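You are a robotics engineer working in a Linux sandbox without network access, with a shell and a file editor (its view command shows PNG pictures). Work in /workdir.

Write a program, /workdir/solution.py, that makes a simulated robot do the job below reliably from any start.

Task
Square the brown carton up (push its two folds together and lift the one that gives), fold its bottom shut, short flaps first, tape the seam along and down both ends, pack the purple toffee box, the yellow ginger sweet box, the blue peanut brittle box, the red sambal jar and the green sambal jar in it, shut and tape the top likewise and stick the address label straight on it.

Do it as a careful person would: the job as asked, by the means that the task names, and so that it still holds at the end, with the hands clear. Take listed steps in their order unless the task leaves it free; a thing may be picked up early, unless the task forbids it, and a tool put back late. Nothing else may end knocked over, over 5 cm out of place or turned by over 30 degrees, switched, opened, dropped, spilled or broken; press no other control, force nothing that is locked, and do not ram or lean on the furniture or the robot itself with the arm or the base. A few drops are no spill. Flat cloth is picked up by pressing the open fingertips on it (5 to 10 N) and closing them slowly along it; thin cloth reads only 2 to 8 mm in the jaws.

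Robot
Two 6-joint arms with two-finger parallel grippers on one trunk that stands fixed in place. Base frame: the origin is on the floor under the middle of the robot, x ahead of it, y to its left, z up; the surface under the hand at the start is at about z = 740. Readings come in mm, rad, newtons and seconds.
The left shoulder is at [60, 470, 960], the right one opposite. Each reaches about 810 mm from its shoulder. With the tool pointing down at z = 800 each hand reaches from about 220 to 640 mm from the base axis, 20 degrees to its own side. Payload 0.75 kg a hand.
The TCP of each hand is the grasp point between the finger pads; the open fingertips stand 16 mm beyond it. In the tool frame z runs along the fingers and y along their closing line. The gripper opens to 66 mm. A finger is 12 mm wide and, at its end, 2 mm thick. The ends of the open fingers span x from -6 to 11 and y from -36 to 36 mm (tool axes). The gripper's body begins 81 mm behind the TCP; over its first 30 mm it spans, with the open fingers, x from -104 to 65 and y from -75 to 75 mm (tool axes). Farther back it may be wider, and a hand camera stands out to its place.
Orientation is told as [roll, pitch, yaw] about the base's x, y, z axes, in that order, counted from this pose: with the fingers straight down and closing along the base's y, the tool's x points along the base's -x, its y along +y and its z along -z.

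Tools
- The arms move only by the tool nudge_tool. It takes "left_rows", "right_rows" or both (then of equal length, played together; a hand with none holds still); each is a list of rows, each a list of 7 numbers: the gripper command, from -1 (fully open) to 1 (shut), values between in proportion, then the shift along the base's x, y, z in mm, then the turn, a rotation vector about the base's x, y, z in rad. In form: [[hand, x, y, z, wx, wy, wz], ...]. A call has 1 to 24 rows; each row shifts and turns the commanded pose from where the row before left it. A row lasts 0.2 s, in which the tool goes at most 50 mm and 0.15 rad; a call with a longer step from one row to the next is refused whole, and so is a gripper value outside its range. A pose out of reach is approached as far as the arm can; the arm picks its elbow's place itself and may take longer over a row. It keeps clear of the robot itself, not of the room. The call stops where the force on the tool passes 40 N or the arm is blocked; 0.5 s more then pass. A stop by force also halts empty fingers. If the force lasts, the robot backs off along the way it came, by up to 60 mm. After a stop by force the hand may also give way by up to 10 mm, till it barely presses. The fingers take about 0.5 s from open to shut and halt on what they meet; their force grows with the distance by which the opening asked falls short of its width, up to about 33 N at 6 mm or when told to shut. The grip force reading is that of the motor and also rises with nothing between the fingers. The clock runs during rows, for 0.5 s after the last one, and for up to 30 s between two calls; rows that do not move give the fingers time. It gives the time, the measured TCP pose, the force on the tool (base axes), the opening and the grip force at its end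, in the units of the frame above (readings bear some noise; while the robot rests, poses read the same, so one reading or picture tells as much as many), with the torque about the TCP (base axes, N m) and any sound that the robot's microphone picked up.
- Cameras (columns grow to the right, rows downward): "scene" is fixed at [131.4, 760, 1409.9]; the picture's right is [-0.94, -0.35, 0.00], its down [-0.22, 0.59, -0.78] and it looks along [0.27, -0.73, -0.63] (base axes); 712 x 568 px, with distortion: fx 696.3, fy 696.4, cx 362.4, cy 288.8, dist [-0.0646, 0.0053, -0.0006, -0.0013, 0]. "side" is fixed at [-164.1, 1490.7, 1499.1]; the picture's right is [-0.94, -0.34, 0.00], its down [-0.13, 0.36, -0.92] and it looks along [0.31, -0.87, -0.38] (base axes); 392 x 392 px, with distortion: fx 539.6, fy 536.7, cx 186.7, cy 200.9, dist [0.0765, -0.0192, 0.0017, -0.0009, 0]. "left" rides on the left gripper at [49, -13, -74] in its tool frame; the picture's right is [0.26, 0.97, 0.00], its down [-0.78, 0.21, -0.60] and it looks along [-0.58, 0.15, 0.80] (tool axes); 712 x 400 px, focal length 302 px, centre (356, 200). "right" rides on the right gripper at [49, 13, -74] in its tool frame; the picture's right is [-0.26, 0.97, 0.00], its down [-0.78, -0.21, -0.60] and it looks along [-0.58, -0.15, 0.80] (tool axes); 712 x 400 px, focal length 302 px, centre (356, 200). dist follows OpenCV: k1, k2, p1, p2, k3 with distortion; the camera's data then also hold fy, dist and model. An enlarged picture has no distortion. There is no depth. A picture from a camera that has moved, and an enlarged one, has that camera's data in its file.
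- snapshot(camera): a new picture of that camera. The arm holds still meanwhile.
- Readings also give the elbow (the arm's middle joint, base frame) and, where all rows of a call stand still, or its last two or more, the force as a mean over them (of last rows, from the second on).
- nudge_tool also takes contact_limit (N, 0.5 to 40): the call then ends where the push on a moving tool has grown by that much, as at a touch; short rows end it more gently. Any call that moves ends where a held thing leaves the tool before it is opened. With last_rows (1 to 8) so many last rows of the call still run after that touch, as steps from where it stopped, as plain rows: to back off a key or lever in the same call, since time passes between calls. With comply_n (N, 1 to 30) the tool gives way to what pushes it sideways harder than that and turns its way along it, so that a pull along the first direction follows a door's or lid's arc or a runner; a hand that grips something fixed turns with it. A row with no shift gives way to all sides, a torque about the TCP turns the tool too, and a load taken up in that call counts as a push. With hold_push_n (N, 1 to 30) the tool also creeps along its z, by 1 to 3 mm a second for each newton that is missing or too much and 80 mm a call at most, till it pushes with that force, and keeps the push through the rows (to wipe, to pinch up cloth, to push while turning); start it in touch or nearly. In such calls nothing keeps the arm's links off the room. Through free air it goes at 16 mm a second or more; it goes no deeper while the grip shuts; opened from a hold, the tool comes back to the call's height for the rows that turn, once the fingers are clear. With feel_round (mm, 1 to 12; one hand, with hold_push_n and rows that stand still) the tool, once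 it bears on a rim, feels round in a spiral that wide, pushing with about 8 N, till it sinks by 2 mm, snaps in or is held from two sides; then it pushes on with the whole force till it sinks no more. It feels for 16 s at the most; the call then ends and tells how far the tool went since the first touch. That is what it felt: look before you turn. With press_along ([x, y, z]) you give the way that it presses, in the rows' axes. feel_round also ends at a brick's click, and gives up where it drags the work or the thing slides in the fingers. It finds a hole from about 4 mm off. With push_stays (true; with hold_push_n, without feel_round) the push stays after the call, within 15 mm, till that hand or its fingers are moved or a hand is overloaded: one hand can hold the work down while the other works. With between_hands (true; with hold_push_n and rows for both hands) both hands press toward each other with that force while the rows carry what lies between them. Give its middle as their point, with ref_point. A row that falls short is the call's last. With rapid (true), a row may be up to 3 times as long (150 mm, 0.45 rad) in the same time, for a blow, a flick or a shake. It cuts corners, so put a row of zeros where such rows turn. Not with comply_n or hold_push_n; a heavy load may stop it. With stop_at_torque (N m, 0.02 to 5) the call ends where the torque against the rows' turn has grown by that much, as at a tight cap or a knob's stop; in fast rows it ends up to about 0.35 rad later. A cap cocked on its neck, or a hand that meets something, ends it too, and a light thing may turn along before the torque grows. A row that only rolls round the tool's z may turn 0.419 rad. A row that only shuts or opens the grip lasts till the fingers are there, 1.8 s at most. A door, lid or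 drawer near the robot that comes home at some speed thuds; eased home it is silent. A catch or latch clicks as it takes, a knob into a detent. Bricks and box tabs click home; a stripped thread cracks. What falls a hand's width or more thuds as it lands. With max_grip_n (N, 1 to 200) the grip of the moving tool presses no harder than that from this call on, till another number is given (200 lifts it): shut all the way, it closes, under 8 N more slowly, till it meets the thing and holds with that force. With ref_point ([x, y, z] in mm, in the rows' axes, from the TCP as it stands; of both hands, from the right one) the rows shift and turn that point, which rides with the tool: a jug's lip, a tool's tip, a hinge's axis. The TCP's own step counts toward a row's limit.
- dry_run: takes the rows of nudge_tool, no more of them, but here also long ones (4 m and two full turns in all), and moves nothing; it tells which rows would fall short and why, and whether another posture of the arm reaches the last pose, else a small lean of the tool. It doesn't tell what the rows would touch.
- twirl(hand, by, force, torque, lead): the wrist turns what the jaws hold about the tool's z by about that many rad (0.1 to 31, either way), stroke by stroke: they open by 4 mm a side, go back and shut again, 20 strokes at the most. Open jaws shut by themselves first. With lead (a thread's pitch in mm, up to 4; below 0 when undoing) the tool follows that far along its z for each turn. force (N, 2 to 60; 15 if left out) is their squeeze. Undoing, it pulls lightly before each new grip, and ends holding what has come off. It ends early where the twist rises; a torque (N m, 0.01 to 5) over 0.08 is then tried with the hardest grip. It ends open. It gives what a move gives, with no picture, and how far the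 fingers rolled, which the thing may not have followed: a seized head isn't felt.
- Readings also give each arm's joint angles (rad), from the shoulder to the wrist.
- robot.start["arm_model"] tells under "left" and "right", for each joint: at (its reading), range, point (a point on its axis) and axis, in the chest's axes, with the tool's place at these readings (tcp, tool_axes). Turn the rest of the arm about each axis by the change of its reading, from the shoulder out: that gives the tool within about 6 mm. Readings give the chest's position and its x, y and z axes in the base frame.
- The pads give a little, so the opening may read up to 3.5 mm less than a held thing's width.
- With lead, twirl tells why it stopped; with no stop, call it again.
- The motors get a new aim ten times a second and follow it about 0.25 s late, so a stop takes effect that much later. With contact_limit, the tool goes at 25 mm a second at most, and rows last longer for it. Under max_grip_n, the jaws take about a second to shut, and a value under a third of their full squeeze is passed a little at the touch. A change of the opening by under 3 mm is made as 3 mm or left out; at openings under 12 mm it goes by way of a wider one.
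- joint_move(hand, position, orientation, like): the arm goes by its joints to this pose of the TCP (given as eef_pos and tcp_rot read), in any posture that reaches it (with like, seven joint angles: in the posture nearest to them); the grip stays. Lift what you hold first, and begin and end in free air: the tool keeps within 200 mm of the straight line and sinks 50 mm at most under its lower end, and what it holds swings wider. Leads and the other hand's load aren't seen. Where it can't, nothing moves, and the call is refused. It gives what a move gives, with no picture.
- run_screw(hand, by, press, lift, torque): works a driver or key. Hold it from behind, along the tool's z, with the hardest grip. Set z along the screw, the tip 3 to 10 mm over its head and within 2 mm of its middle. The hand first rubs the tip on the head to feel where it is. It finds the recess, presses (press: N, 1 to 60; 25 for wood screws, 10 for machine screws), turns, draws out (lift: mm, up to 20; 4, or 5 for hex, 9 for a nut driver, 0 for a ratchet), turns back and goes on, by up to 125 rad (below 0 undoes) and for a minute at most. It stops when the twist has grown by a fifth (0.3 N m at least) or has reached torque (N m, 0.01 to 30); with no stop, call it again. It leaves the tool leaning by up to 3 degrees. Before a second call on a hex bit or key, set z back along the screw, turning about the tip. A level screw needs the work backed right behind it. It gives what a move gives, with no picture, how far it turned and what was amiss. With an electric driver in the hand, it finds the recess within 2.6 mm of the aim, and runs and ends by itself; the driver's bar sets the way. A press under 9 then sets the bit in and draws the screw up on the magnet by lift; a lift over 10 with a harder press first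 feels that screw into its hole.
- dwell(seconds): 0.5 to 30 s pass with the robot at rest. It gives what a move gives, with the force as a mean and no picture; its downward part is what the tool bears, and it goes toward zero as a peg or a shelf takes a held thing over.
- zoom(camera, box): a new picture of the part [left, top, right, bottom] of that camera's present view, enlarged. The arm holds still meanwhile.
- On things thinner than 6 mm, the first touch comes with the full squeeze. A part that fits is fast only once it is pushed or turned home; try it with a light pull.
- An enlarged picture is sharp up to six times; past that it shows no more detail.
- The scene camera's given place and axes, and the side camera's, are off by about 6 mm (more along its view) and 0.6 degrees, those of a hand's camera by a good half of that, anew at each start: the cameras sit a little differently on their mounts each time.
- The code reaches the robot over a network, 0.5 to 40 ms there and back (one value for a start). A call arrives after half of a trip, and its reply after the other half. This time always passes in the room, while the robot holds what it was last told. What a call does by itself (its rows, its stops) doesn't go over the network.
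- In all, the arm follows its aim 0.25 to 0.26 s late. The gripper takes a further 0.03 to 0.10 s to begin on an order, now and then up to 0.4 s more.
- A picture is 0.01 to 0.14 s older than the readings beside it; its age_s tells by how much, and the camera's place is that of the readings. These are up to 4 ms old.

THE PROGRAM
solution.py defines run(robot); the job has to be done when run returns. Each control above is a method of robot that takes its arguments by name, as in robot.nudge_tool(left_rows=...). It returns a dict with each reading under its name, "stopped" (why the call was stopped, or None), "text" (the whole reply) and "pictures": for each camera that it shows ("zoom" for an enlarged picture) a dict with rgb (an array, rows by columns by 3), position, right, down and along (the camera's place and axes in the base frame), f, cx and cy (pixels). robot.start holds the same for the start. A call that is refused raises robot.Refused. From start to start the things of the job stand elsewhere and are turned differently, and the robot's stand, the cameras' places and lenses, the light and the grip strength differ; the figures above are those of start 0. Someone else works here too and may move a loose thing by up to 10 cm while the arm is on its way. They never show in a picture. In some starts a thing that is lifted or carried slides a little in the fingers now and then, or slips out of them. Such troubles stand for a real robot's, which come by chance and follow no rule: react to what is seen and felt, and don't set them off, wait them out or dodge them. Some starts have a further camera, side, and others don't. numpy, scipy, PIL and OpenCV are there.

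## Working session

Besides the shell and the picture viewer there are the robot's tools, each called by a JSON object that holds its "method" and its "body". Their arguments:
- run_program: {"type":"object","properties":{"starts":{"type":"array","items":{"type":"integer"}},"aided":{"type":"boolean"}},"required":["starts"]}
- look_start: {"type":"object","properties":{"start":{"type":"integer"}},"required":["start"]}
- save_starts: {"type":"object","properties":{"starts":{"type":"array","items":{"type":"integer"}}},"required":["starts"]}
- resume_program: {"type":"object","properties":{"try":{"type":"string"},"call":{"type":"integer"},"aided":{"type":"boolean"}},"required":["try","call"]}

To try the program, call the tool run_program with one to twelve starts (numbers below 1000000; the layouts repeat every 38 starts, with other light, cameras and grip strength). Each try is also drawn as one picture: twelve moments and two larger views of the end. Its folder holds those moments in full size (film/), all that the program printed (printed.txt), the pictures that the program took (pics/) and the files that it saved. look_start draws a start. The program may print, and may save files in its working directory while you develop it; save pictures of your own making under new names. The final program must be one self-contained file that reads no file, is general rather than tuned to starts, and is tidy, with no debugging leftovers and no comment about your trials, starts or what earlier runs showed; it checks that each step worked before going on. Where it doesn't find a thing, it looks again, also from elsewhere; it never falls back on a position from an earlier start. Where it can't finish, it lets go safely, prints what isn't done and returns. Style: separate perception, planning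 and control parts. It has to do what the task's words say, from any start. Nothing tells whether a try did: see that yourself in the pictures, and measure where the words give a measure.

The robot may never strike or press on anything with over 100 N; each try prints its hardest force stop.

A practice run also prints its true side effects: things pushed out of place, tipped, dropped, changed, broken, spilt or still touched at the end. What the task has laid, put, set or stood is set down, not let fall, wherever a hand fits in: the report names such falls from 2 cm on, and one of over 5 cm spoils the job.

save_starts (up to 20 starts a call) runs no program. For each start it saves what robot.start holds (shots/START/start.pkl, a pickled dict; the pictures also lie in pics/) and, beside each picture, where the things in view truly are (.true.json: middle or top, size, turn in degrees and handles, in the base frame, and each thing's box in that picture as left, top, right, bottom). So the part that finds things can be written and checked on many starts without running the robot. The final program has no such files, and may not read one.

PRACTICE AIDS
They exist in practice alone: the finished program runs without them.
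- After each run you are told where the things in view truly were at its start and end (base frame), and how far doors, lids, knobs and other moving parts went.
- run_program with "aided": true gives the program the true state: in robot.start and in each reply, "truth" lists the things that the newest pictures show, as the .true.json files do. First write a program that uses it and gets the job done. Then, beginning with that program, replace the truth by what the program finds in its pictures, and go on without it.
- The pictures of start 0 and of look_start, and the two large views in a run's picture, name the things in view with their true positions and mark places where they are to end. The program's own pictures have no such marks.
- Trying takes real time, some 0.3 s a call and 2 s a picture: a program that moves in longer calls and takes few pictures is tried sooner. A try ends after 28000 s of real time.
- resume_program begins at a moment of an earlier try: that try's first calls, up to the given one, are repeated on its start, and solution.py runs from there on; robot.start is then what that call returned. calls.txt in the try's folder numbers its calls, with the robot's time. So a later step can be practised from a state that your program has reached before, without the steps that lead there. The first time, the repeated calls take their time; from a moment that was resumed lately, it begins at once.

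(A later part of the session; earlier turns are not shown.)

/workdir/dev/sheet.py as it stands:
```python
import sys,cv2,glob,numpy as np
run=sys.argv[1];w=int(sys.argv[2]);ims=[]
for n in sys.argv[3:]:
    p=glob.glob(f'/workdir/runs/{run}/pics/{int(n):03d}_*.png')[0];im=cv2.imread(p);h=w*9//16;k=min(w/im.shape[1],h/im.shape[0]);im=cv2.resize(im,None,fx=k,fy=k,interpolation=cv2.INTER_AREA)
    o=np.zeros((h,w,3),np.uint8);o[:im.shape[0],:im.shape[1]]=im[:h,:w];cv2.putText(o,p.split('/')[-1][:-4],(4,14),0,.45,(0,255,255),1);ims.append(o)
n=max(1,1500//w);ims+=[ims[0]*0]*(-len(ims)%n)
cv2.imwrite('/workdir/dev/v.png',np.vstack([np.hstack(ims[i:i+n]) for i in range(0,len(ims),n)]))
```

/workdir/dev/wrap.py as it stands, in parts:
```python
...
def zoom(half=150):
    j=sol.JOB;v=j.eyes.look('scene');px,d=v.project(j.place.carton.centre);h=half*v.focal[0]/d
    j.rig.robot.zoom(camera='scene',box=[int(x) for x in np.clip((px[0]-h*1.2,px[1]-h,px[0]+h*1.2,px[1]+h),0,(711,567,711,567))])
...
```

View /workdir/runs/133_start92/film.png

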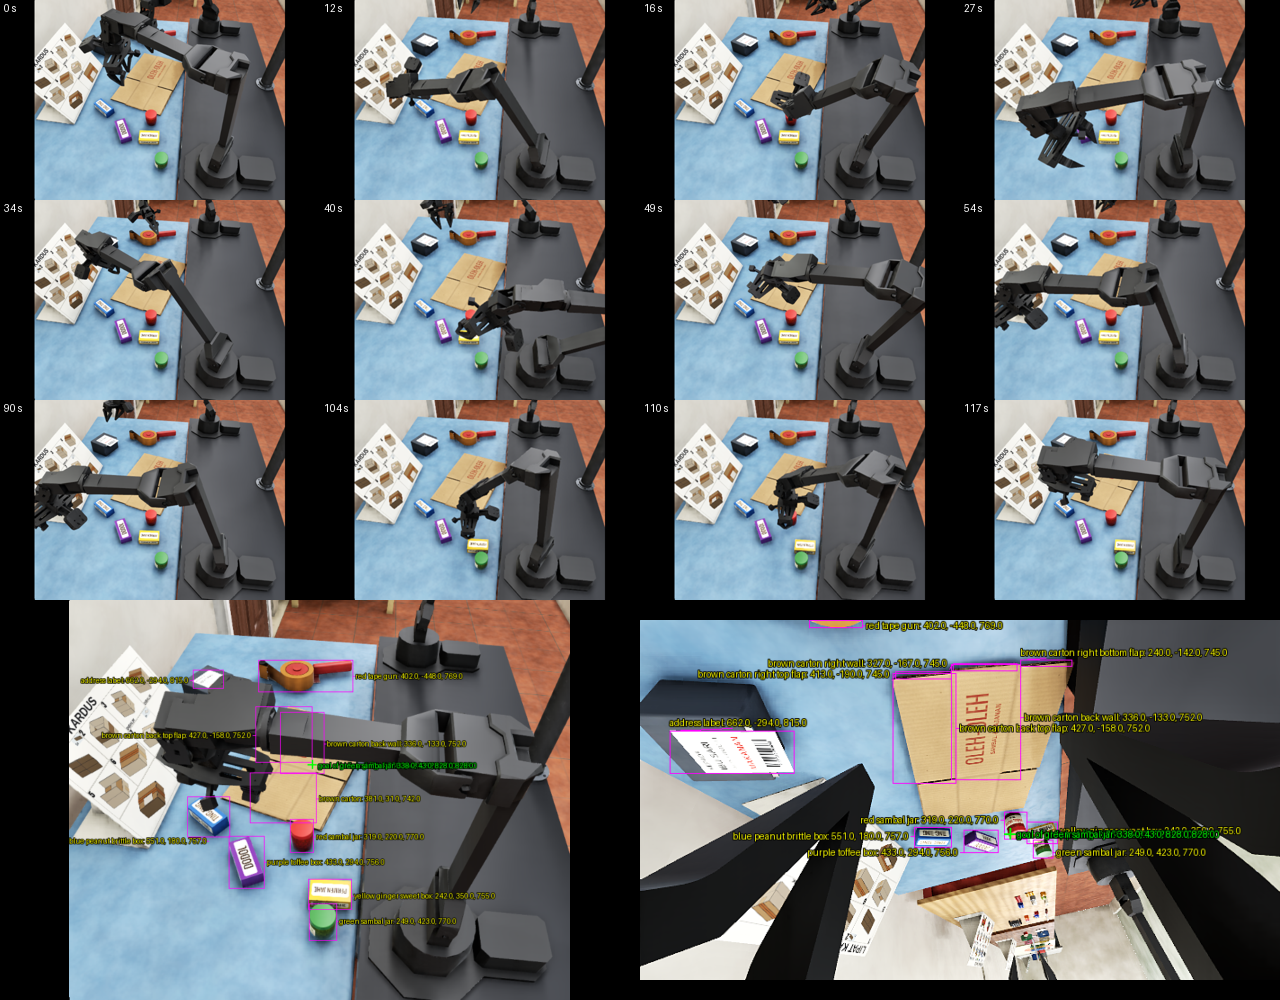

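View /workdir/dev/v.png

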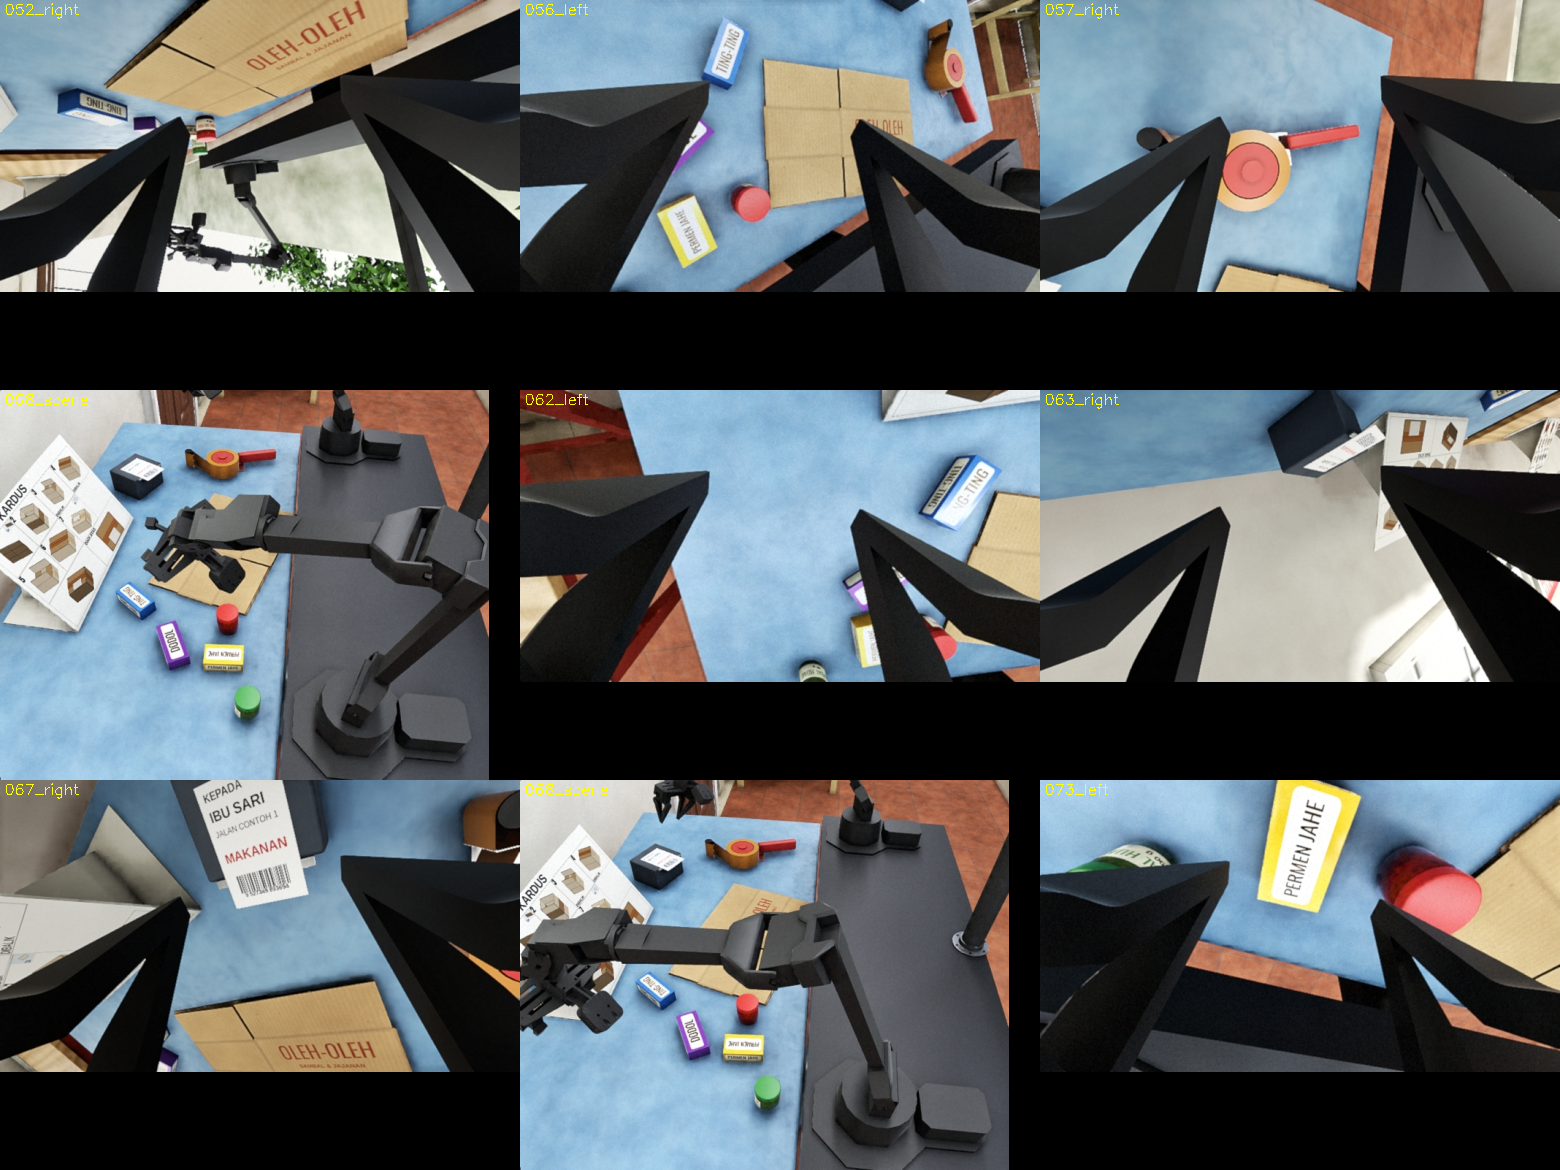

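```bash
cd /workdir/runs/133_start92; ls film; python3 -c "
import cv2,glob,numpy as np
F=sorted(glob.glob('film/*.png'))[8:12]
I=[cv2.resize(cv2.imread(f)[100:400,160:480],None,fx=2,fy=2,interpolation=cv2.INTER_CUBIC) for f in F]
cv2.imwrite('/workdir/dev/v.png',np.vstack([np.hstack(I[:2]),np.hstack(I[2:])]))"; cat pics/073_left.json | tr -d '\n ' | cut -c1-400; echo; cat /workdir/src/40_control.py
```

```text
00_0s.png
01_12s.png
02_16s.png
03_27s.png
04_34s.png
05_40s.png
06_49s.png
07_54s.png
08_90s.png
09_104s.png
10_110s.png
11_117s.png
{"position":[359.7,327.9,927.3],"right":[0.3503,-0.9366,0.002],"down":[-0.7716,-0.2874,0.5675],"along":[-0.5309,-0.2003,-0.8234],"f":301.5,"cx":356.0,"cy":200.0,"age_s":0.038}

# ======================================================================================================
# Control
# ======================================================================================================

STIFFNESS = vec(80, 260, 215, 55, 100, 22) * 1000
TORQUE_NOISE = vec(400, 600, 800, 200, 700, 50)
FRICTION = vec(0.23, 0.6, 0.47, 0.16, 0.13, 0.28) * DEG
SAG = vec(0, 0.69, 0.69, 0.67, 0.4, 0) * DEG
OVERTRAVEL = vec(0, 0, 0.13, 0, 0, 0)


class Arm(Kinematics):
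    """An arm with its readings and with what it has been told. `point` is the spot of the tool that is steered."""

    def __init__(self, side):
        super().__init__(side)
        self.side, self.point = side, TIP
        self.q = self.sent = self.goal = self.last = None
        self.bias, self.sense = np.zeros(6), np.zeros(6)
        self.depth = self.effort = 0.0
        self.grip = -1.0
        self.width = self.squeeze = 0.0
        self.force, self.torque = np.zeros(3), np.zeros(3)
        self.load, self.weight, self.held_width, self.source = np.zeros((0, 4)), 0.0, 0.0, None

    def read(self, reply):
        self.q = np.delete(np.array(reply[self.side + "_joint angles"], float), 2)
        self.width, self.squeeze = reply[self.side + "_grip_width"], reply[self.side + "_finger_force"]
        self.force, self.torque = vec(*reply[self.side + "_contact_force"]), vec(*reply[self.side + "_wrist_torque"]) * 1000

    def forget_aim(self):
        self.sent, self.goal, self.last = self.q.copy(), self.q.copy(), self.q.copy()
        self.bias, self.depth, self.effort = np.zeros(6), 0.0, 0.0

    def hold(self, load, weight=0.0, point=TIP):
        """Notes what the fingers hold, as balls in the tool's frame, and where they took it."""
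        self.load, self.weight, self.point = load, weight, point
        self.held_width, self.source = self.held_width or self.width, self.source or self.aim

    def unload(self):
        self.load, self.weight, self.point, self.held_width, self.source = np.zeros((0, 4)), 0.0, TIP, 0.0, None

    def open_to(self, gap):
        self.grip = float(np.clip(1 - gap / 33, -1, 1))

    @property
    def now(self):
        return self.pose(self.q)

    @property
    def aim(self):
        return self.pose(self.goal)

    @property
    def where(self):
        p, axes = self.now
        return p + axes @ self.point

    @property
    def miss(self):
        """From where the steered point is to where it should be."""
        p, axes = self.aim
        return p + axes @ self.point - self.where

    def levers(self, q, local):
        """How a point of the tool moves with each joint."""
        p, tool, elbow, wrist, axes = self.chain(q)
        return np.cross(axes, p + tool @ local - [self.shoulder, self.shoulder, elbow, wrist, wrist, wrist])

    def load_torques(self, q):
        return self.levers(q, self.load[0, :3])[:, 2] * self.weight if self.weight else 0.0

    def command(self, q, force=np.zeros(3)):
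        """The angles to ask for so that the soft joints come to q, against their friction and a force to exert."""
        self.sense = np.clip(self.sense + (q + self.bias - self.last) / (0.25 * DEG), -1, 1)
        self.last = q + self.bias
        weights = np.r_[self.levers(q, -Z * WRIST)[:3, 2] / FOREARM, self.levers(q, 0 * Z)[3:, 2] / WRIST]
        torques = self.levers(q, self.point) @ force + self.load_torques(q)
        return np.clip(self.last + SAG * weights + self.sense * FRICTION + torques / STIFFNESS, JOINT_LOW - OVERTRAVEL, JOINT_HIGH)

    @property
    def felt(self):
        """The force on the steered point. With a long load it is best told from the joints that have least friction."""
        if not self.weight:
            return self.force
        torques = self.levers(self.q, 0 * Z) @ self.force + np.array(self.chain(self.q)[4]) @ self.torque + self.load_torques(self.q)
        levers = self.levers(self.q, self.point) / TORQUE_NOISE[:, None]
        return np.linalg.solve(levers.T @ levers + np.eye(3) / 16, levers.T @ (torques / TORQUE_NOISE))

    def correct(self, push=None):
        """Learns from the last move. Along a push the aim follows the tool, and the force is corrected instead."""
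        goal, miss = self.goal, self.miss
        if push is not None:
            along, newtons = push
            self.depth = float(np.clip(-miss @ along, -40, 40))
            self.effort = float(np.clip(self.effort + 0.5 * (newtons + self.felt @ along), -8, 6))
            aside = miss + along * self.depth
            goal = self.nearest(goal, shifted(self.aim, along * self.depth - aside / max(1, norm(aside) / 3)), self.point)
        elif self.force @ unit(miss + 1e-9) < -22:
            return
        self.bias = np.clip(self.bias + 0.7 * (goal - self.q), -0.1, 0.1)


class Rig:
    """Both arms. The joints are soft, so every call ends with a correction for the next one."""

    def __init__(self, robot):
        self.robot = robot
        self.left, self.right = self.arms = [Arm(side) for side in SIDES]
        self.heard = ""
        self.take(robot.start)
        self.regain(*self.arms)

    def other(self, arm):
        return self.right if arm is self.left else self.left

    def take(self, reply):
        for arm in self.arms:
            arm.read(reply)
        self.heard += "".join(line for line in reply["text"].split("\n") if line.startswith("heard"))

    def wait(self, seconds):
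        self.take(self.robot.dwell(seconds=seconds))

    def send(self, arm, q):
        """Sets an arm's commanded pose outright; rows only tell by how much it changes."""
        p, axes = arm.read_pose(q)
        angles = Rotation.from_matrix(axes * (-1, 1, -1)).as_euler("xyz")
        with contextlib.suppress(self.robot.Refused):
            for _ in range(2):
                reply = self.robot.joint_move(hand=arm.side, position=p.tolist(), orientation=angles.tolist(), like=np.insert(q, 2, 0).tolist())
                self.take(reply)
                arm.sent = q
                if not reply["stopped"]:
                    return

    def regain(self, *arms):
        """Tells the arms to be where they are."""
        for arm in arms:
            arm.forget_aim()
            self.send(arm, arm.command(arm.q))

    def play(self, ways, pace, tries=3, **options):
        """Takes the arms through their joint waypoints together, at `pace` mm a row at most."""
        steps = {arm: [arm.sent] for arm in ways}
        for goals in zip(*ways.values()):
            count = max(self._row_count(arm, steps[arm][-1], q, pace) for arm, q in zip(ways, goals))
            for arm, q in zip(ways, goals):
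                steps[arm] += list(np.linspace(steps[arm][-1], q, count + 1)[1:])
        for first in range(0, len(next(iter(steps.values()))) - 1, 24):
            rows = {}
            for arm in ways:
                poses = [arm.read_pose(q) for q in steps[arm][first:first + 25]]
                rows[arm.side + "_rows"] = [[arm.grip, *map(float, b[0] - a[0]), *map(float, rotvec(b[1] @ a[1].T))]
                                            for a, b in zip(poses, poses[1:])]
                arm.sent = steps[arm][first:first + 25][-1]
            reply = self.robot.nudge_tool(**rows, **options)
            self.take(reply)
            stopped = reply["stopped"] or ""
            slip = re.search(r"row (\d+) .(\w+) hand.: the held thing left", stopped)
            short = re.search(r"row (\d+): [^;]*; short by (?!0\.)", reply["text"])
            empty = [arm for arm in ways if arm.width < 0.4 * arm.held_width - 0.5 or slip and slip[2] == arm.side and len(arm.load)]
            if not stopped and not short and not empty:
                continue
            aims = {arm: (arm.goal, arm.bias) for arm in ways}
            self.regain(*ways)
            for arm in self.arms if stopped else ():
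                if arm not in ways:
                    self.send(arm, arm.sent)
            if empty:
                empty[0].unload()
                raise Slip("the " + empty[0].side + " hand has lost what it held")
            if stopped and not slip or not tries:
                raise Touch("an arm could not go on: " + (stopped or "it is at the end of its reach"))
            for arm in ways:
                arm.goal, arm.bias = aims[arm]
            inset = 0.03 * (4 - tries) * (not slip)
            rest = {arm: np.clip(steps[arm][first + int((slip or short)[1]):], JOINT_LOW - OVERTRAVEL + inset, JOINT_HIGH - inset)
                    for arm in ways}
            return self.play(rest, pace, tries - 1, **options)

    @staticmethod
    def _row_count(arm, a, b, pace):
        poses = [arm.read_pose(q) for q in np.linspace(a, b, 9)]
        need = max(max(norm(n[0] - p[0]) / pace, norm(rotvec(n[1] @ p[1].T)) / min(0.14, pace / 200))
                   for p, n in zip(poses, poses[1:]))
        return max(1, int(np.ceil(8 * need)), int(np.ceil(np.abs(a - b).max() / 0.2)))

    def swing(self, ways, pace=46):
        """Moves through free air by joint waypoints."""
        for arm, way in ways.items():
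            arm.bias, arm.depth, arm.effort, arm.goal = arm.bias * (0, 0.4, 0.4, 0, 0, 0), 0.0, 0.0, way[-1]
        self.play({arm: [arm.command(q) for q in way] for arm, way in ways.items()}, pace)
        for arm in ways:
            if norm(arm.miss) > 25:
                DEV.say('stale', arm.side, arm.miss)
                self.send(arm, arm.sent)
            arm.correct()

    def follow(self, paths, pace=25, push=None, brace=None, learn=True, **options):
        """Moves the tools through poses.

        `push` maps an arm to a direction and the force to keep along it, `brace` to a force that it will have to exert.
        """
        push, brace, ways = push or {}, brace or {}, {arm: [] for arm in paths}
        for arm, poses in paths.items():
            along, newtons = push.get(arm, (np.zeros(3), 0.0))
            if arm not in push:
                arm.depth = arm.effort = 0.0
            for pose in poses:
                arm.goal = arm.nearest(arm.goal, pose, arm.point)
                deeper = arm.nearest(arm.goal, shifted(pose, along * arm.depth), arm.point)
                ways[arm].append(arm.command(deeper, along * (newtons + arm.effort) + brace.get(arm, 0)))
        self.play(ways, pace, **options)
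        for arm in paths if learn else ():
            arm.correct(push.get(arm))

    def line(self, goals, pace=25, push=None, brace=None, **options):
        """Moves the tools straight to their poses."""
        count = max(max(norm(pose[0] - arm.aim[0]) / 40, norm(rotvec(pose[1] @ arm.aim[1].T)) / 0.25)
                    for arm, pose in goals.items())
        shares = np.linspace(0, 1, int(count) + 2)[1:]
        self.follow({arm: [blend(arm.aim, pose, t) for t in shares] for arm, pose in goals.items()}, pace, push, brace, **options)

    def feel(self, arm, pose, newtons):
        """Moves a tool straight to a pose unless it meets something; tells whether it got there."""
        try:
            self.line({arm: pose}, contact_limit=newtons)
        except Touch:
            return False
        return True

    def settle(self, *arms, within=2.0, tries=4):
        """Corrects until the tools are where they should be."""
        for _ in range(tries):
            off = [arm for arm in arms if norm(arm.miss) > within or np.abs(arm.goal - arm.q).max() > within / 60]
            if not off:
                return
            self.follow({arm: [arm.aim] for arm in off})

    def press(self, push, tries=4):
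        """Pushes the tools on from where they should be until they bear on something."""
        for _ in range(tries):
            before = {arm: arm.depth for arm in push}
            self.follow({arm: [arm.aim] for arm in push}, push=push)
            if all(abs(arm.depth - before[arm]) < 1.5 for arm in push):
                return

    @staticmethod
    def ease(*arms):
        """Ends the arms' pushes: their aims stay where the pushes have taken the tools."""
        for arm in arms:
            arm.goal = arm.nearest(arm.goal, shifted(arm.aim, -arm.miss), arm.point)
            arm.depth = arm.effort = 0.0

    def set_fingers(self, gaps, newtons=200):
        """Opens or shuts fingers while the tools stand still."""
        for arm, gap in gaps.items():
            arm.open_to(gap)
        self.play({arm: [arm.sent] * (2 if newtons == 200 else 5) for arm in gaps}, 25, max_grip_n=newtons)
        if 0 in gaps.values():
            self.wait(0.5)

    def go(self, arm, q, obstacles, wanted=35.0, pace=46):
        """Takes an arm round the obstacles and the other arm to these joint angles."""
        other = self.other(arm)
        self.swing({arm: plan_route(arm, np.asarray(q, float), obstacles, arm_balls(other, other.q), wanted)}, pace)


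class Eyes:
    """The cameras, with what is known of their errors."""

    def __init__(self, rig):
        self.rig, self.errors, self.gains = rig, {}, {}

    def look(self, source):
        arm = dict(zip(SIDES, self.rig.arms)).get(source)
        view = View(self.rig.robot.snapshot(camera=source)["pictures"][source], source, arm, self.gains.get(source, 1.0))
        if self.errors:
            view.place, view.axes = view.corrected(self.errors[source], arm)
        return view

    def look_all(self):
        return [self.look(source) for source in ("scene",) + SIDES]

    def calibrate(self, views):
        """Learns the errors of cameras and joints from the views and corrects these; returns points seen in them."""
        arms = dict(zip(SIDES, self.rig.arms))
        self.gains = {source: white_balance([v for v in views if v.source == source]) for source in ("scene",) + SIDES}
        for view in views:
            view.colours = sort_colours(view.rgb * self.gains[view.source])
        calibration = Calibration(views, arms)
        if calibration.agree.sum() < 200:
            raise Trouble("the pictures have too little in common to calibrate the arms")
        self.errors = calibration.errors
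        for view in views:
            view.place, view.axes = view.corrected(self.errors[view.source], arms.get(view.source))
        for side, arm in arms.items():
            arm.zero = self.errors[side][6:]
        return calibration.points
```

View /workdir/dev/v.png

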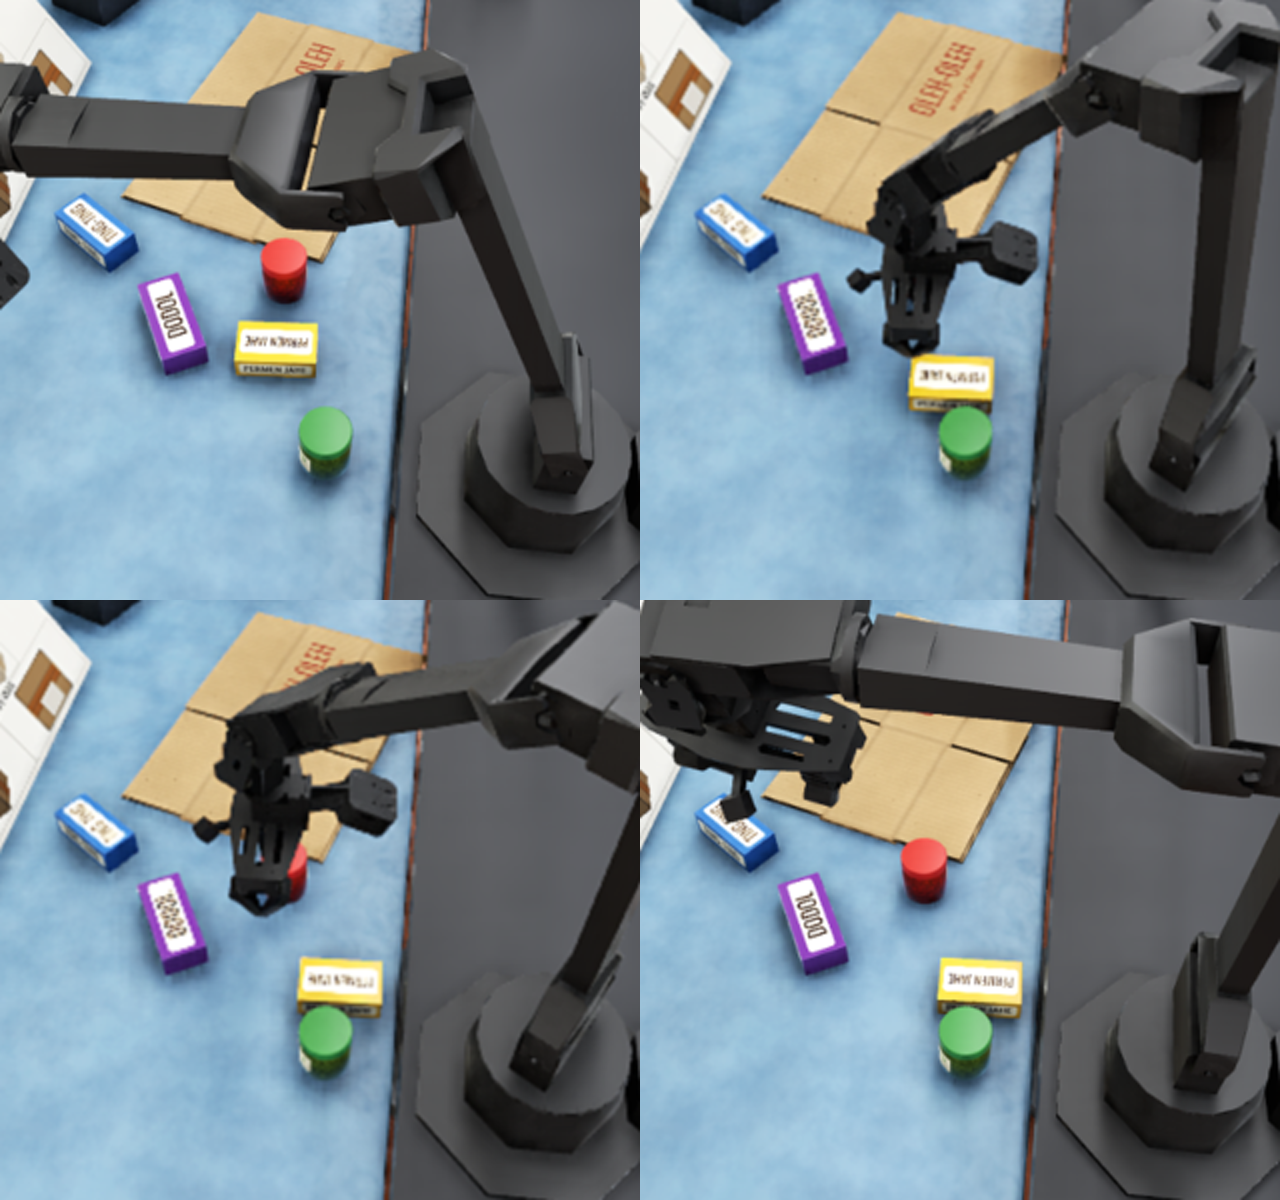

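```bash
cd /workdir; cat > solution.py <<'EOF'
def run(robot):
    print(robot.start['text'][:900])
    for t in robot.start.get('truth',[]):
        if 'jar' in t['name'] or 'yellow' in t['name']: print(t)
    robot.zoom(camera='scene',box=[200,230,440,470]);robot.snapshot(camera='left')
EOF
cat src/30_planning.py | sed -n 1,150p
```

```text
# ======================================================================================================
# Planning
# ======================================================================================================

class Block:
    """An upright box that the arms keep clear of."""

    def __init__(self, centre, size, yaw=0.0):
        self.centre, self.half, self.axes = np.asarray(centre, float), np.asarray(size, float) / 2, rot_z(yaw)

    def distance(self, points):
        beyond = np.abs((points - self.centre) @ self.axes) - self.half
        return np.linalg.norm(np.maximum(beyond, 0), axis=1) + np.minimum(beyond.max(axis=1), 0)


class Cloud:
    """Points seen on something that the arms keep clear of."""

    def __init__(self, points):
        self.tree = cKDTree(points)

    def distance(self, points):
        return self.tree.query(points)[0] - 15

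    def without(self, blocks):
        """What is left when the points at these blocks are taken away, if anything."""
        points = self.tree.data[np.min([block.distance(self.tree.data) for block in blocks], axis=0) > 15]
        return Cloud(points) if len(points) else None


TABLE_BLOCK = Block((600, 0, TABLE - 200), (1000, 3000, 400))
STAND = [Block((0, 0, 700), (352, 1200, 272)), Block((-160, 0, 1100), (200, 240, 700)),
         Block((60, 470, 865), (204, 120, 100)), Block((60, -470, 865), (204, 120, 100))]


def hand_balls(gap):
    """Balls (x, y, z, radius in the tool frame) that cover a hand whose fingers are `gap` apart."""
    finger = [(2.5, 2, 11, 6), (2.5, 5, -2, 10), (2.5, 9, -20, 13), (2.5, 14, -40, 17), (2.5, 19, -64, 21)]
    body = [(0, 56, -96, 22), (0, -56, -96, 22), (0, 22, -98, 25), (0, -22, -98, 25), (30, 0, -100, 22),
            (55, 9, -85, 17), (55, -9, -85, 17), (-50, 0, -118, 26), (-86, 0, -117, 28), (0, 0, -140, 42),
            (0, 0, -190, 46)]
    return np.array([(x, s * (y + gap / 2), z, r) for x, y, z, r in finger for s in (1, -1)] + body, float)


def hand_clearance(pose, gap, obstacles):
    balls = hand_balls(gap)
    points = pose[0] + balls[:, :3] @ pose[1].T
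    return min(float((o.distance(points) - balls[:, 3]).min()) for o in obstacles)


def arm_balls(arm, q):
    """Centres and radii of balls that cover an arm and its load."""
    p, tool, elbow, wrist, _ = arm.chain(q + arm.zero)
    hand = np.vstack([hand_balls(arm.width), arm.load])
    links = [wrist + (elbow - wrist) * t for t in (0.2, 0.4, 0.6, 0.8, 1)] + [(elbow + arm.shoulder) / 2]
    return np.vstack([p + hand[:, :3] @ tool.T, links]), np.r_[hand[:, 3], 42, 42, 44, 46, 55, 50]


def arm_clearance(arm, q, obstacles, other=None):
    """How far the arm stays from the obstacles, and from the balls of the other arm."""
    points, radii = arm_balls(arm, q)
    least = min(float((o.distance(points) - radii).min()) for o in obstacles)
    if other is not None:
        apart = np.linalg.norm(points[:, None] - other[0][None], axis=2) - radii[:, None] - other[1][None]
        least = min(least, float(apart.min()) - 10)
    return least


def joint_distance(a, b):
    return float(np.abs((a - b) * (1, 1, 0.8, 0.4, 0.5, 0.25)).max())


def plan_route(arm, goal, obstacles, other, wanted=35.0):
    """Joint waypoints that take the arm to `goal` through free air."""
    rng = np.random.default_rng(0)
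    ends = [arm_clearance(arm, q, obstacles, other) for q in (arm.q, goal)]

    def free(a, b):
        for t in np.linspace(0, 1, int(joint_distance(a, b) / 0.05) + 2):
            q = a + (b - a) * t
            allowed = min(wanted, *(c - 4 + 60 * joint_distance(q, e) for c, e in zip(ends, (arm.q, goal))))
            if arm_clearance(arm, q, obstacles, other) < allowed:
                return False
        return True

    def raised(q, by):
        return arm.nearest(q, shifted(arm.pose(q), by))

    if free(arm.q, goal):
        return [goal]
    for height in (60, 130, 200, 280):
        first, last = raised(arm.q, Z * height), raised(goal, Z * height)
        for way in ([first, goal], [last, goal], [first, last, goal]):
            if all(free(a, b) for a, b in zip([arm.q] + way, way)):
                return way
    for attempt in range(150):
        first, last = (raised(q, rng.normal(0, 50, 3) + Z * 90) for q in (arm.q, goal))
        middle = np.clip((first + last) / 2 + rng.normal(0, 0.2 + attempt / 250, 6), JOINT_LOW, JOINT_HIGH)
        way = [first, middle, last, goal]
        if all(free(a, b) for a, b in zip([arm.q] + way, way)):
            return way
    raise Trouble("no free way for an arm")


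def posture_for(arm, poses, tolerance=0.12, bend=0.3):
    """Joint angles at the first of the poses from which the arm can pass through them all, and their cost.

    The wrist should stay bent by `bend`: when it is straight, forces are read badly.
    """
    best = (None, np.inf)
    reach = poses[0][0] - poses[0][1][:, 2] * WRIST - arm.shoulder
    within = shifted(poses[0], -unit(reach) * max(0.0, norm(reach) - 590))
    for seed in arm.solutions(within):
        q, first, cost = np.clip(seed, JOINT_LOW, JOINT_HIGH), None, 0.3 * (seed[4] < 0)
        worst = 0.0
        for pose in poses:
            q = arm.nearest(q, pose)
            first = q if first is None else first
            got = arm.pose(q)
            miss = max(norm(rotvec(got[1] @ pose[1].T)), norm(got[0] + got[1] @ TIP - pose[0] - pose[1] @ TIP) / 30)
            worst = max(worst, np.inf if miss > tolerance else 5 * miss + max(0, 0.25 - joint_margin(q))
                        + 2 * max(0, bend - abs(q[4])))
        if cost + worst < best[1]:
            best = (first, cost + worst)
    return best


def best_way(arm, ways, obstacles=(), gap=66.0, wanted=12.0, tolerance=0.12, bend=0.3):
    """Of several (cost, poses, anything), the one that suits the arm best: its poses, the rest and its first angles."""
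    rated = []
    for cost, poses, extra in ways:
        clear = min(hand_clearance(pose, gap, obstacles) for pose in poses) if obstacles else wanted
        if clear > -6:
            rated.append((cost + max(0.0, wanted - clear) / 8, poses, extra))
    best = (np.inf, None)
    for cost, poses, extra in sorted(rated, key=lambda way: way[0]):
        if cost >= best[0]:
            break
        q, strain = posture_for(arm, poses, tolerance, bend)
        if q is not None:
            total = cost + strain + 0.1 * joint_distance(q, arm.q) + 0.2 * max(0.0, abs(q[3]) - 1.2)
            if total < best[0] and arm_clearance(arm, q, STAND) > -3:
                best = (total, (poses, extra, q))
    if best[1] is None:
        raise Trouble("no way for the hand to get there")
    return best[1]


def leaning(yaw, lean):
    """Tool axes with x toward the yaw, and the fingers leaning from straight down toward it."""
```

{"method": "resume_program", "body": {"try": "133_start92", "call": 65, "aided": true}}

```text
start 92: the program ran to its end; ended at 106 s after 2 calls; force stops 1, the hardest at 44 N; side effects: none; picture: runs/134_start92/film.png
truly, at the start (base frame, mm): brown carton middle [381.0, 31.0, 742.0], turned -105.0 degrees; purple toffee box middle [433.0, 294.0, 756.0], turned -61.0 degrees; brown carton inside top [338.0, 43.0, 828.0], turned -105.0 degrees; yellow ginger sweet box middle [314.0, 312.0, 755.0], turned 5.0 degrees; blue peanut brittle box middle [551.0, 180.0, 757.0], turned -35.0 degrees; red sambal jar middle [319.0, 220.0, 770.0], turned 2.0 degrees; green sambal jar middle [249.0, 423.0, 770.0], turned 65.0 degrees; address label middle [662.0, -294.0, 815.0], turned -115.0 degrees; brown carton back wall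 middle [336.0, -133.0, 752.0], turned to 178.0 degrees (shut 90.0, open 0.0); brown carton back bottom flap middle [246.0, -108.0, 752.0], turned to 0.0 degrees (shut 90.0, open 0.0); brown carton left wall middle [391.0, 65.0, 749.0], turned to 2.0 degrees (shut 90.0, open 0.0); brown carton right wall middle [327.0, -167.0, 745.0], turned to 2.0 degrees (shut 90.0, open 0.0); brown carton back top flap middle [427.0, -158.0, 752.0], turned to 0.0 degrees (shut 90.0, open 0.0); brown carton front bottom flap middle [291.0, 56.0, 742.0], turned to 0.0 degrees (shut 90.0, open 0.0); brown carton left bottom flap middle [304.0, 89.0, 749.0], turned to 0.0 degrees (shut 90.0, open 0.0); brown carton front top flap middle [472.0, 6.0, 742.0], turned to 0.0 degrees (shut 90.0, open 0.0)
truly, at the end (base frame, mm): brown carton middle [381.0, 31.0, 742.0], turned -105.0 degrees; purple toffee box middle [433.0, 294.0, 756.0], turned -61.0 degrees; brown carton inside top [338.0, 43.0, 828.0], turned -105.0 degrees; yellow ginger sweet box middle [242.0, 350.0, 755.0], turned 3.0 degrees; blue peanut brittle box middle [551.0, 180.0, 757.0], turned -35.0 degrees; red sambal jar middle [319.0, 220.0, 770.0], turned 2.0 degrees; green sambal jar middle [249.0, 423.0, 770.0], turned 65.0 degrees; address label middle [662.0, -294.0, 815.0], turned -115.0 degrees; brown carton left bottom flap middle [304.0, 89.0, 749.0], turned to 0.0 degrees (shut 90.0, open 0.0); brown carton left wall middle [391.0, 65.0, 749.0], turned to 2.0 degrees (shut 90.0, open 0.0); brown carton front bottom flap middle [291.0, 56.0, 742.0], turned to 0.0 degrees (shut 90.0, open 0.0); brown carton left top flap middle [477.0, 41.0, 749.0], turned to 0.0 degrees (shut 90.0, open 0.0); red tape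 gun middle [402.0, -448.0, 769.0], turned 19.0 degrees; brown carton front top flap middle [472.0, 6.0, 742.0], turned to 0.0 degrees (shut 90.0, open 0.0); brown carton right top flap middle [413.0, -190.0, 745.0], turned to -0.0 degrees (shut 90.0, open 0.0); brown carton right wall middle [327.0, -167.0, 745.0], turned to 2.0 degrees (shut 90.0, open 0.0)
truly, parts that move: brown carton back wall turns from 90 (shut) to 0 (open) degrees: 178 at the start, 178 to 178 on the way, 178 at the end; brown carton back bottom flap turns from 90 (shut) to 0 (open) degrees: 0 at the start, 0 to 0 on the way, 0 at the end; brown carton left wall turns from 90 (shut) to 0 (open) degrees: 2 at the start, 2 to 2 on the way, 2 at the end; brown carton right wall turns from 90 (shut) to 0 (open) degrees: 2 at the start, 2 to 2 on the way, 2 at the end; brown carton back top flap turns from 90 (shut) to 0 (open) degrees: 0 at the start, 0 to 0 on the way, 0 at the end; brown carton front bottom flap turns from 90 (shut) to 0 (open) degrees: 0 at the start, 0 to 0 on the way, 0 at the end; brown carton left bottom flap turns from 90 (shut) to 0 (open) degrees: 0 at the start, 0 to 0 on the way, 0 at the end; brown carton front top flap turns from 90 (shut) to 0 (open) degrees: 0 at the start, 0 to 0 on the way, 0 at the end
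time: 105.5
left_eef_pos: [317.0, 310.7, 781.3]
left_tcp_rot: [-0.002, 0.045, -3.066]
left_contact_force: [1.2, 0.1, -1.4]
left_wrist_torque: [0.01, 0.01, 0.0]
left_grip_width: 65.9
left_finger_force: 0.0
left_joint angles: [0.574, 0.262, 0.0, 2.316, -0.058, 0.531, -2.443]
left_elbow: [173.0, 396.7, 1234.1]
right_eef_pos: [344.2, -417.0, 1075.9]
right_tcp_rot: [0.054, -0.267, 1.529]
right_contact_force: [0.0, 0.5, 0.1]
right_wrist_torque: [0.01, 0.03, 0.02]
right_grip_width: 65.9
right_finger_force: 0.1
right_joint angles: [0.0, -0.218, 0.0, 1.782, 0.267, 1.623, -1.529]
right_elbow: [53.1, -469.9, 1266.2]
left joints allow a turn about the tool's z of: [0.524, -5.411]
chest position: [0.0, 0.2, 959.9]
chest axes: [[1.0, 0.0, 0.0], [0.0, 1.0, 0.0], [0.0, 0.0, 1.0]]
stops so far: 1, the hardest at 44 N
stopped in row 4 (left hand): the force on the tool passed its limit at 44 N (the readin
{'name': 'yellow ginger sweet box', 'centre': [242.0, 350.0, 755.0], 'size': [85.0, 50.0, 30.0], 'yaw': 3.0, 'tilt': 0, 'foot_top_z': [740.0, 770.0]}
{'name': 'red sambal jar', 'centre': [319.0, 220.0, 770.0], 'size': [51.0, 51.0, 60.0], 'yaw': 2.0, 'tilt': 0, 'foot_top_z': [740.0, 800.0]}
{'name': 'green sambal jar', 'centre': [249.0, 423.0, 770.0], 'size': [51.0, 51.0, 60.0], 'yaw': 65.0, 'tilt': 0, 'foot_top_z': [740.0, 800.0]}
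```

```bash
cd /workdir/dev; python3 sheet.py 133_start97 540 270 271 272 275 276 289 290 299 300 301 311 312 313 326 327 328; sed -n '255,318p' ../runs/133_start97/calls.txt | awk '{printf "%s %s %s; ", $1,$2,substr($4,1,5)}'
```

```text
255 386.3 dwell; 256 389.1 nudge; 257 390.2 nudge; 258 391.5 nudge; 259 396.9 nudge; 260 398.0 nudge; 261 398.0 snaps; 262 398.0 snaps; 263 400.0 nudge; 264 400.7 nudge; 265 401.8 nudge; 266 403.1 nudge; 267 404.1 dwell; 268 406.3 nudge; 269 411.7 nudge; 270 415.0 nudge; 271 415.0 snaps; 272 415.1 snaps; 273 415.1 snaps; 274 416.3 nudge; 275 418.6 nudge; 276 420.2 nudge; 277 421.3 nudge; 278 422.4 nudge; 279 423.3 nudge; 280 426.9 nudge; 281 428.1 nudge; 282 428.8 nudge; 283 428.8 snaps; 284 428.9 snaps; 285 428.9 snaps; 286 430.2 nudge; 287 432.5 nudge; 288 433.2 nudge; 289 434.9 nudge; 290 436.0 nudge; 291 436.9 nudge; 292 438.6 nudge; 293 439.6 nudge; 294 440.5 nudge; 295 443.6 nudge; 296 444.9 nudge; 297 445.8 nudge; 298 445.8 snaps; 299 445.8 snaps; 300 445.9 snaps; 301 447.0 nudge; 302 450.3 nudge; 303 451.0 nudge; 304 452.6 nudge; 305 453.7 nudge; 306 454.8 nudge; 307 455.7 nudge; 308 456.8 nudge; 309 460.7 nudge; 310 461.4 joint; 311 463.8 nudge; 312 464.5 joint; 313 466.2 nudge; 314 471.5 nudge; 315 472.3 joint; 316 473.0 joint; 317 476.0 nudge; 318 478.4 nudge; 
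```

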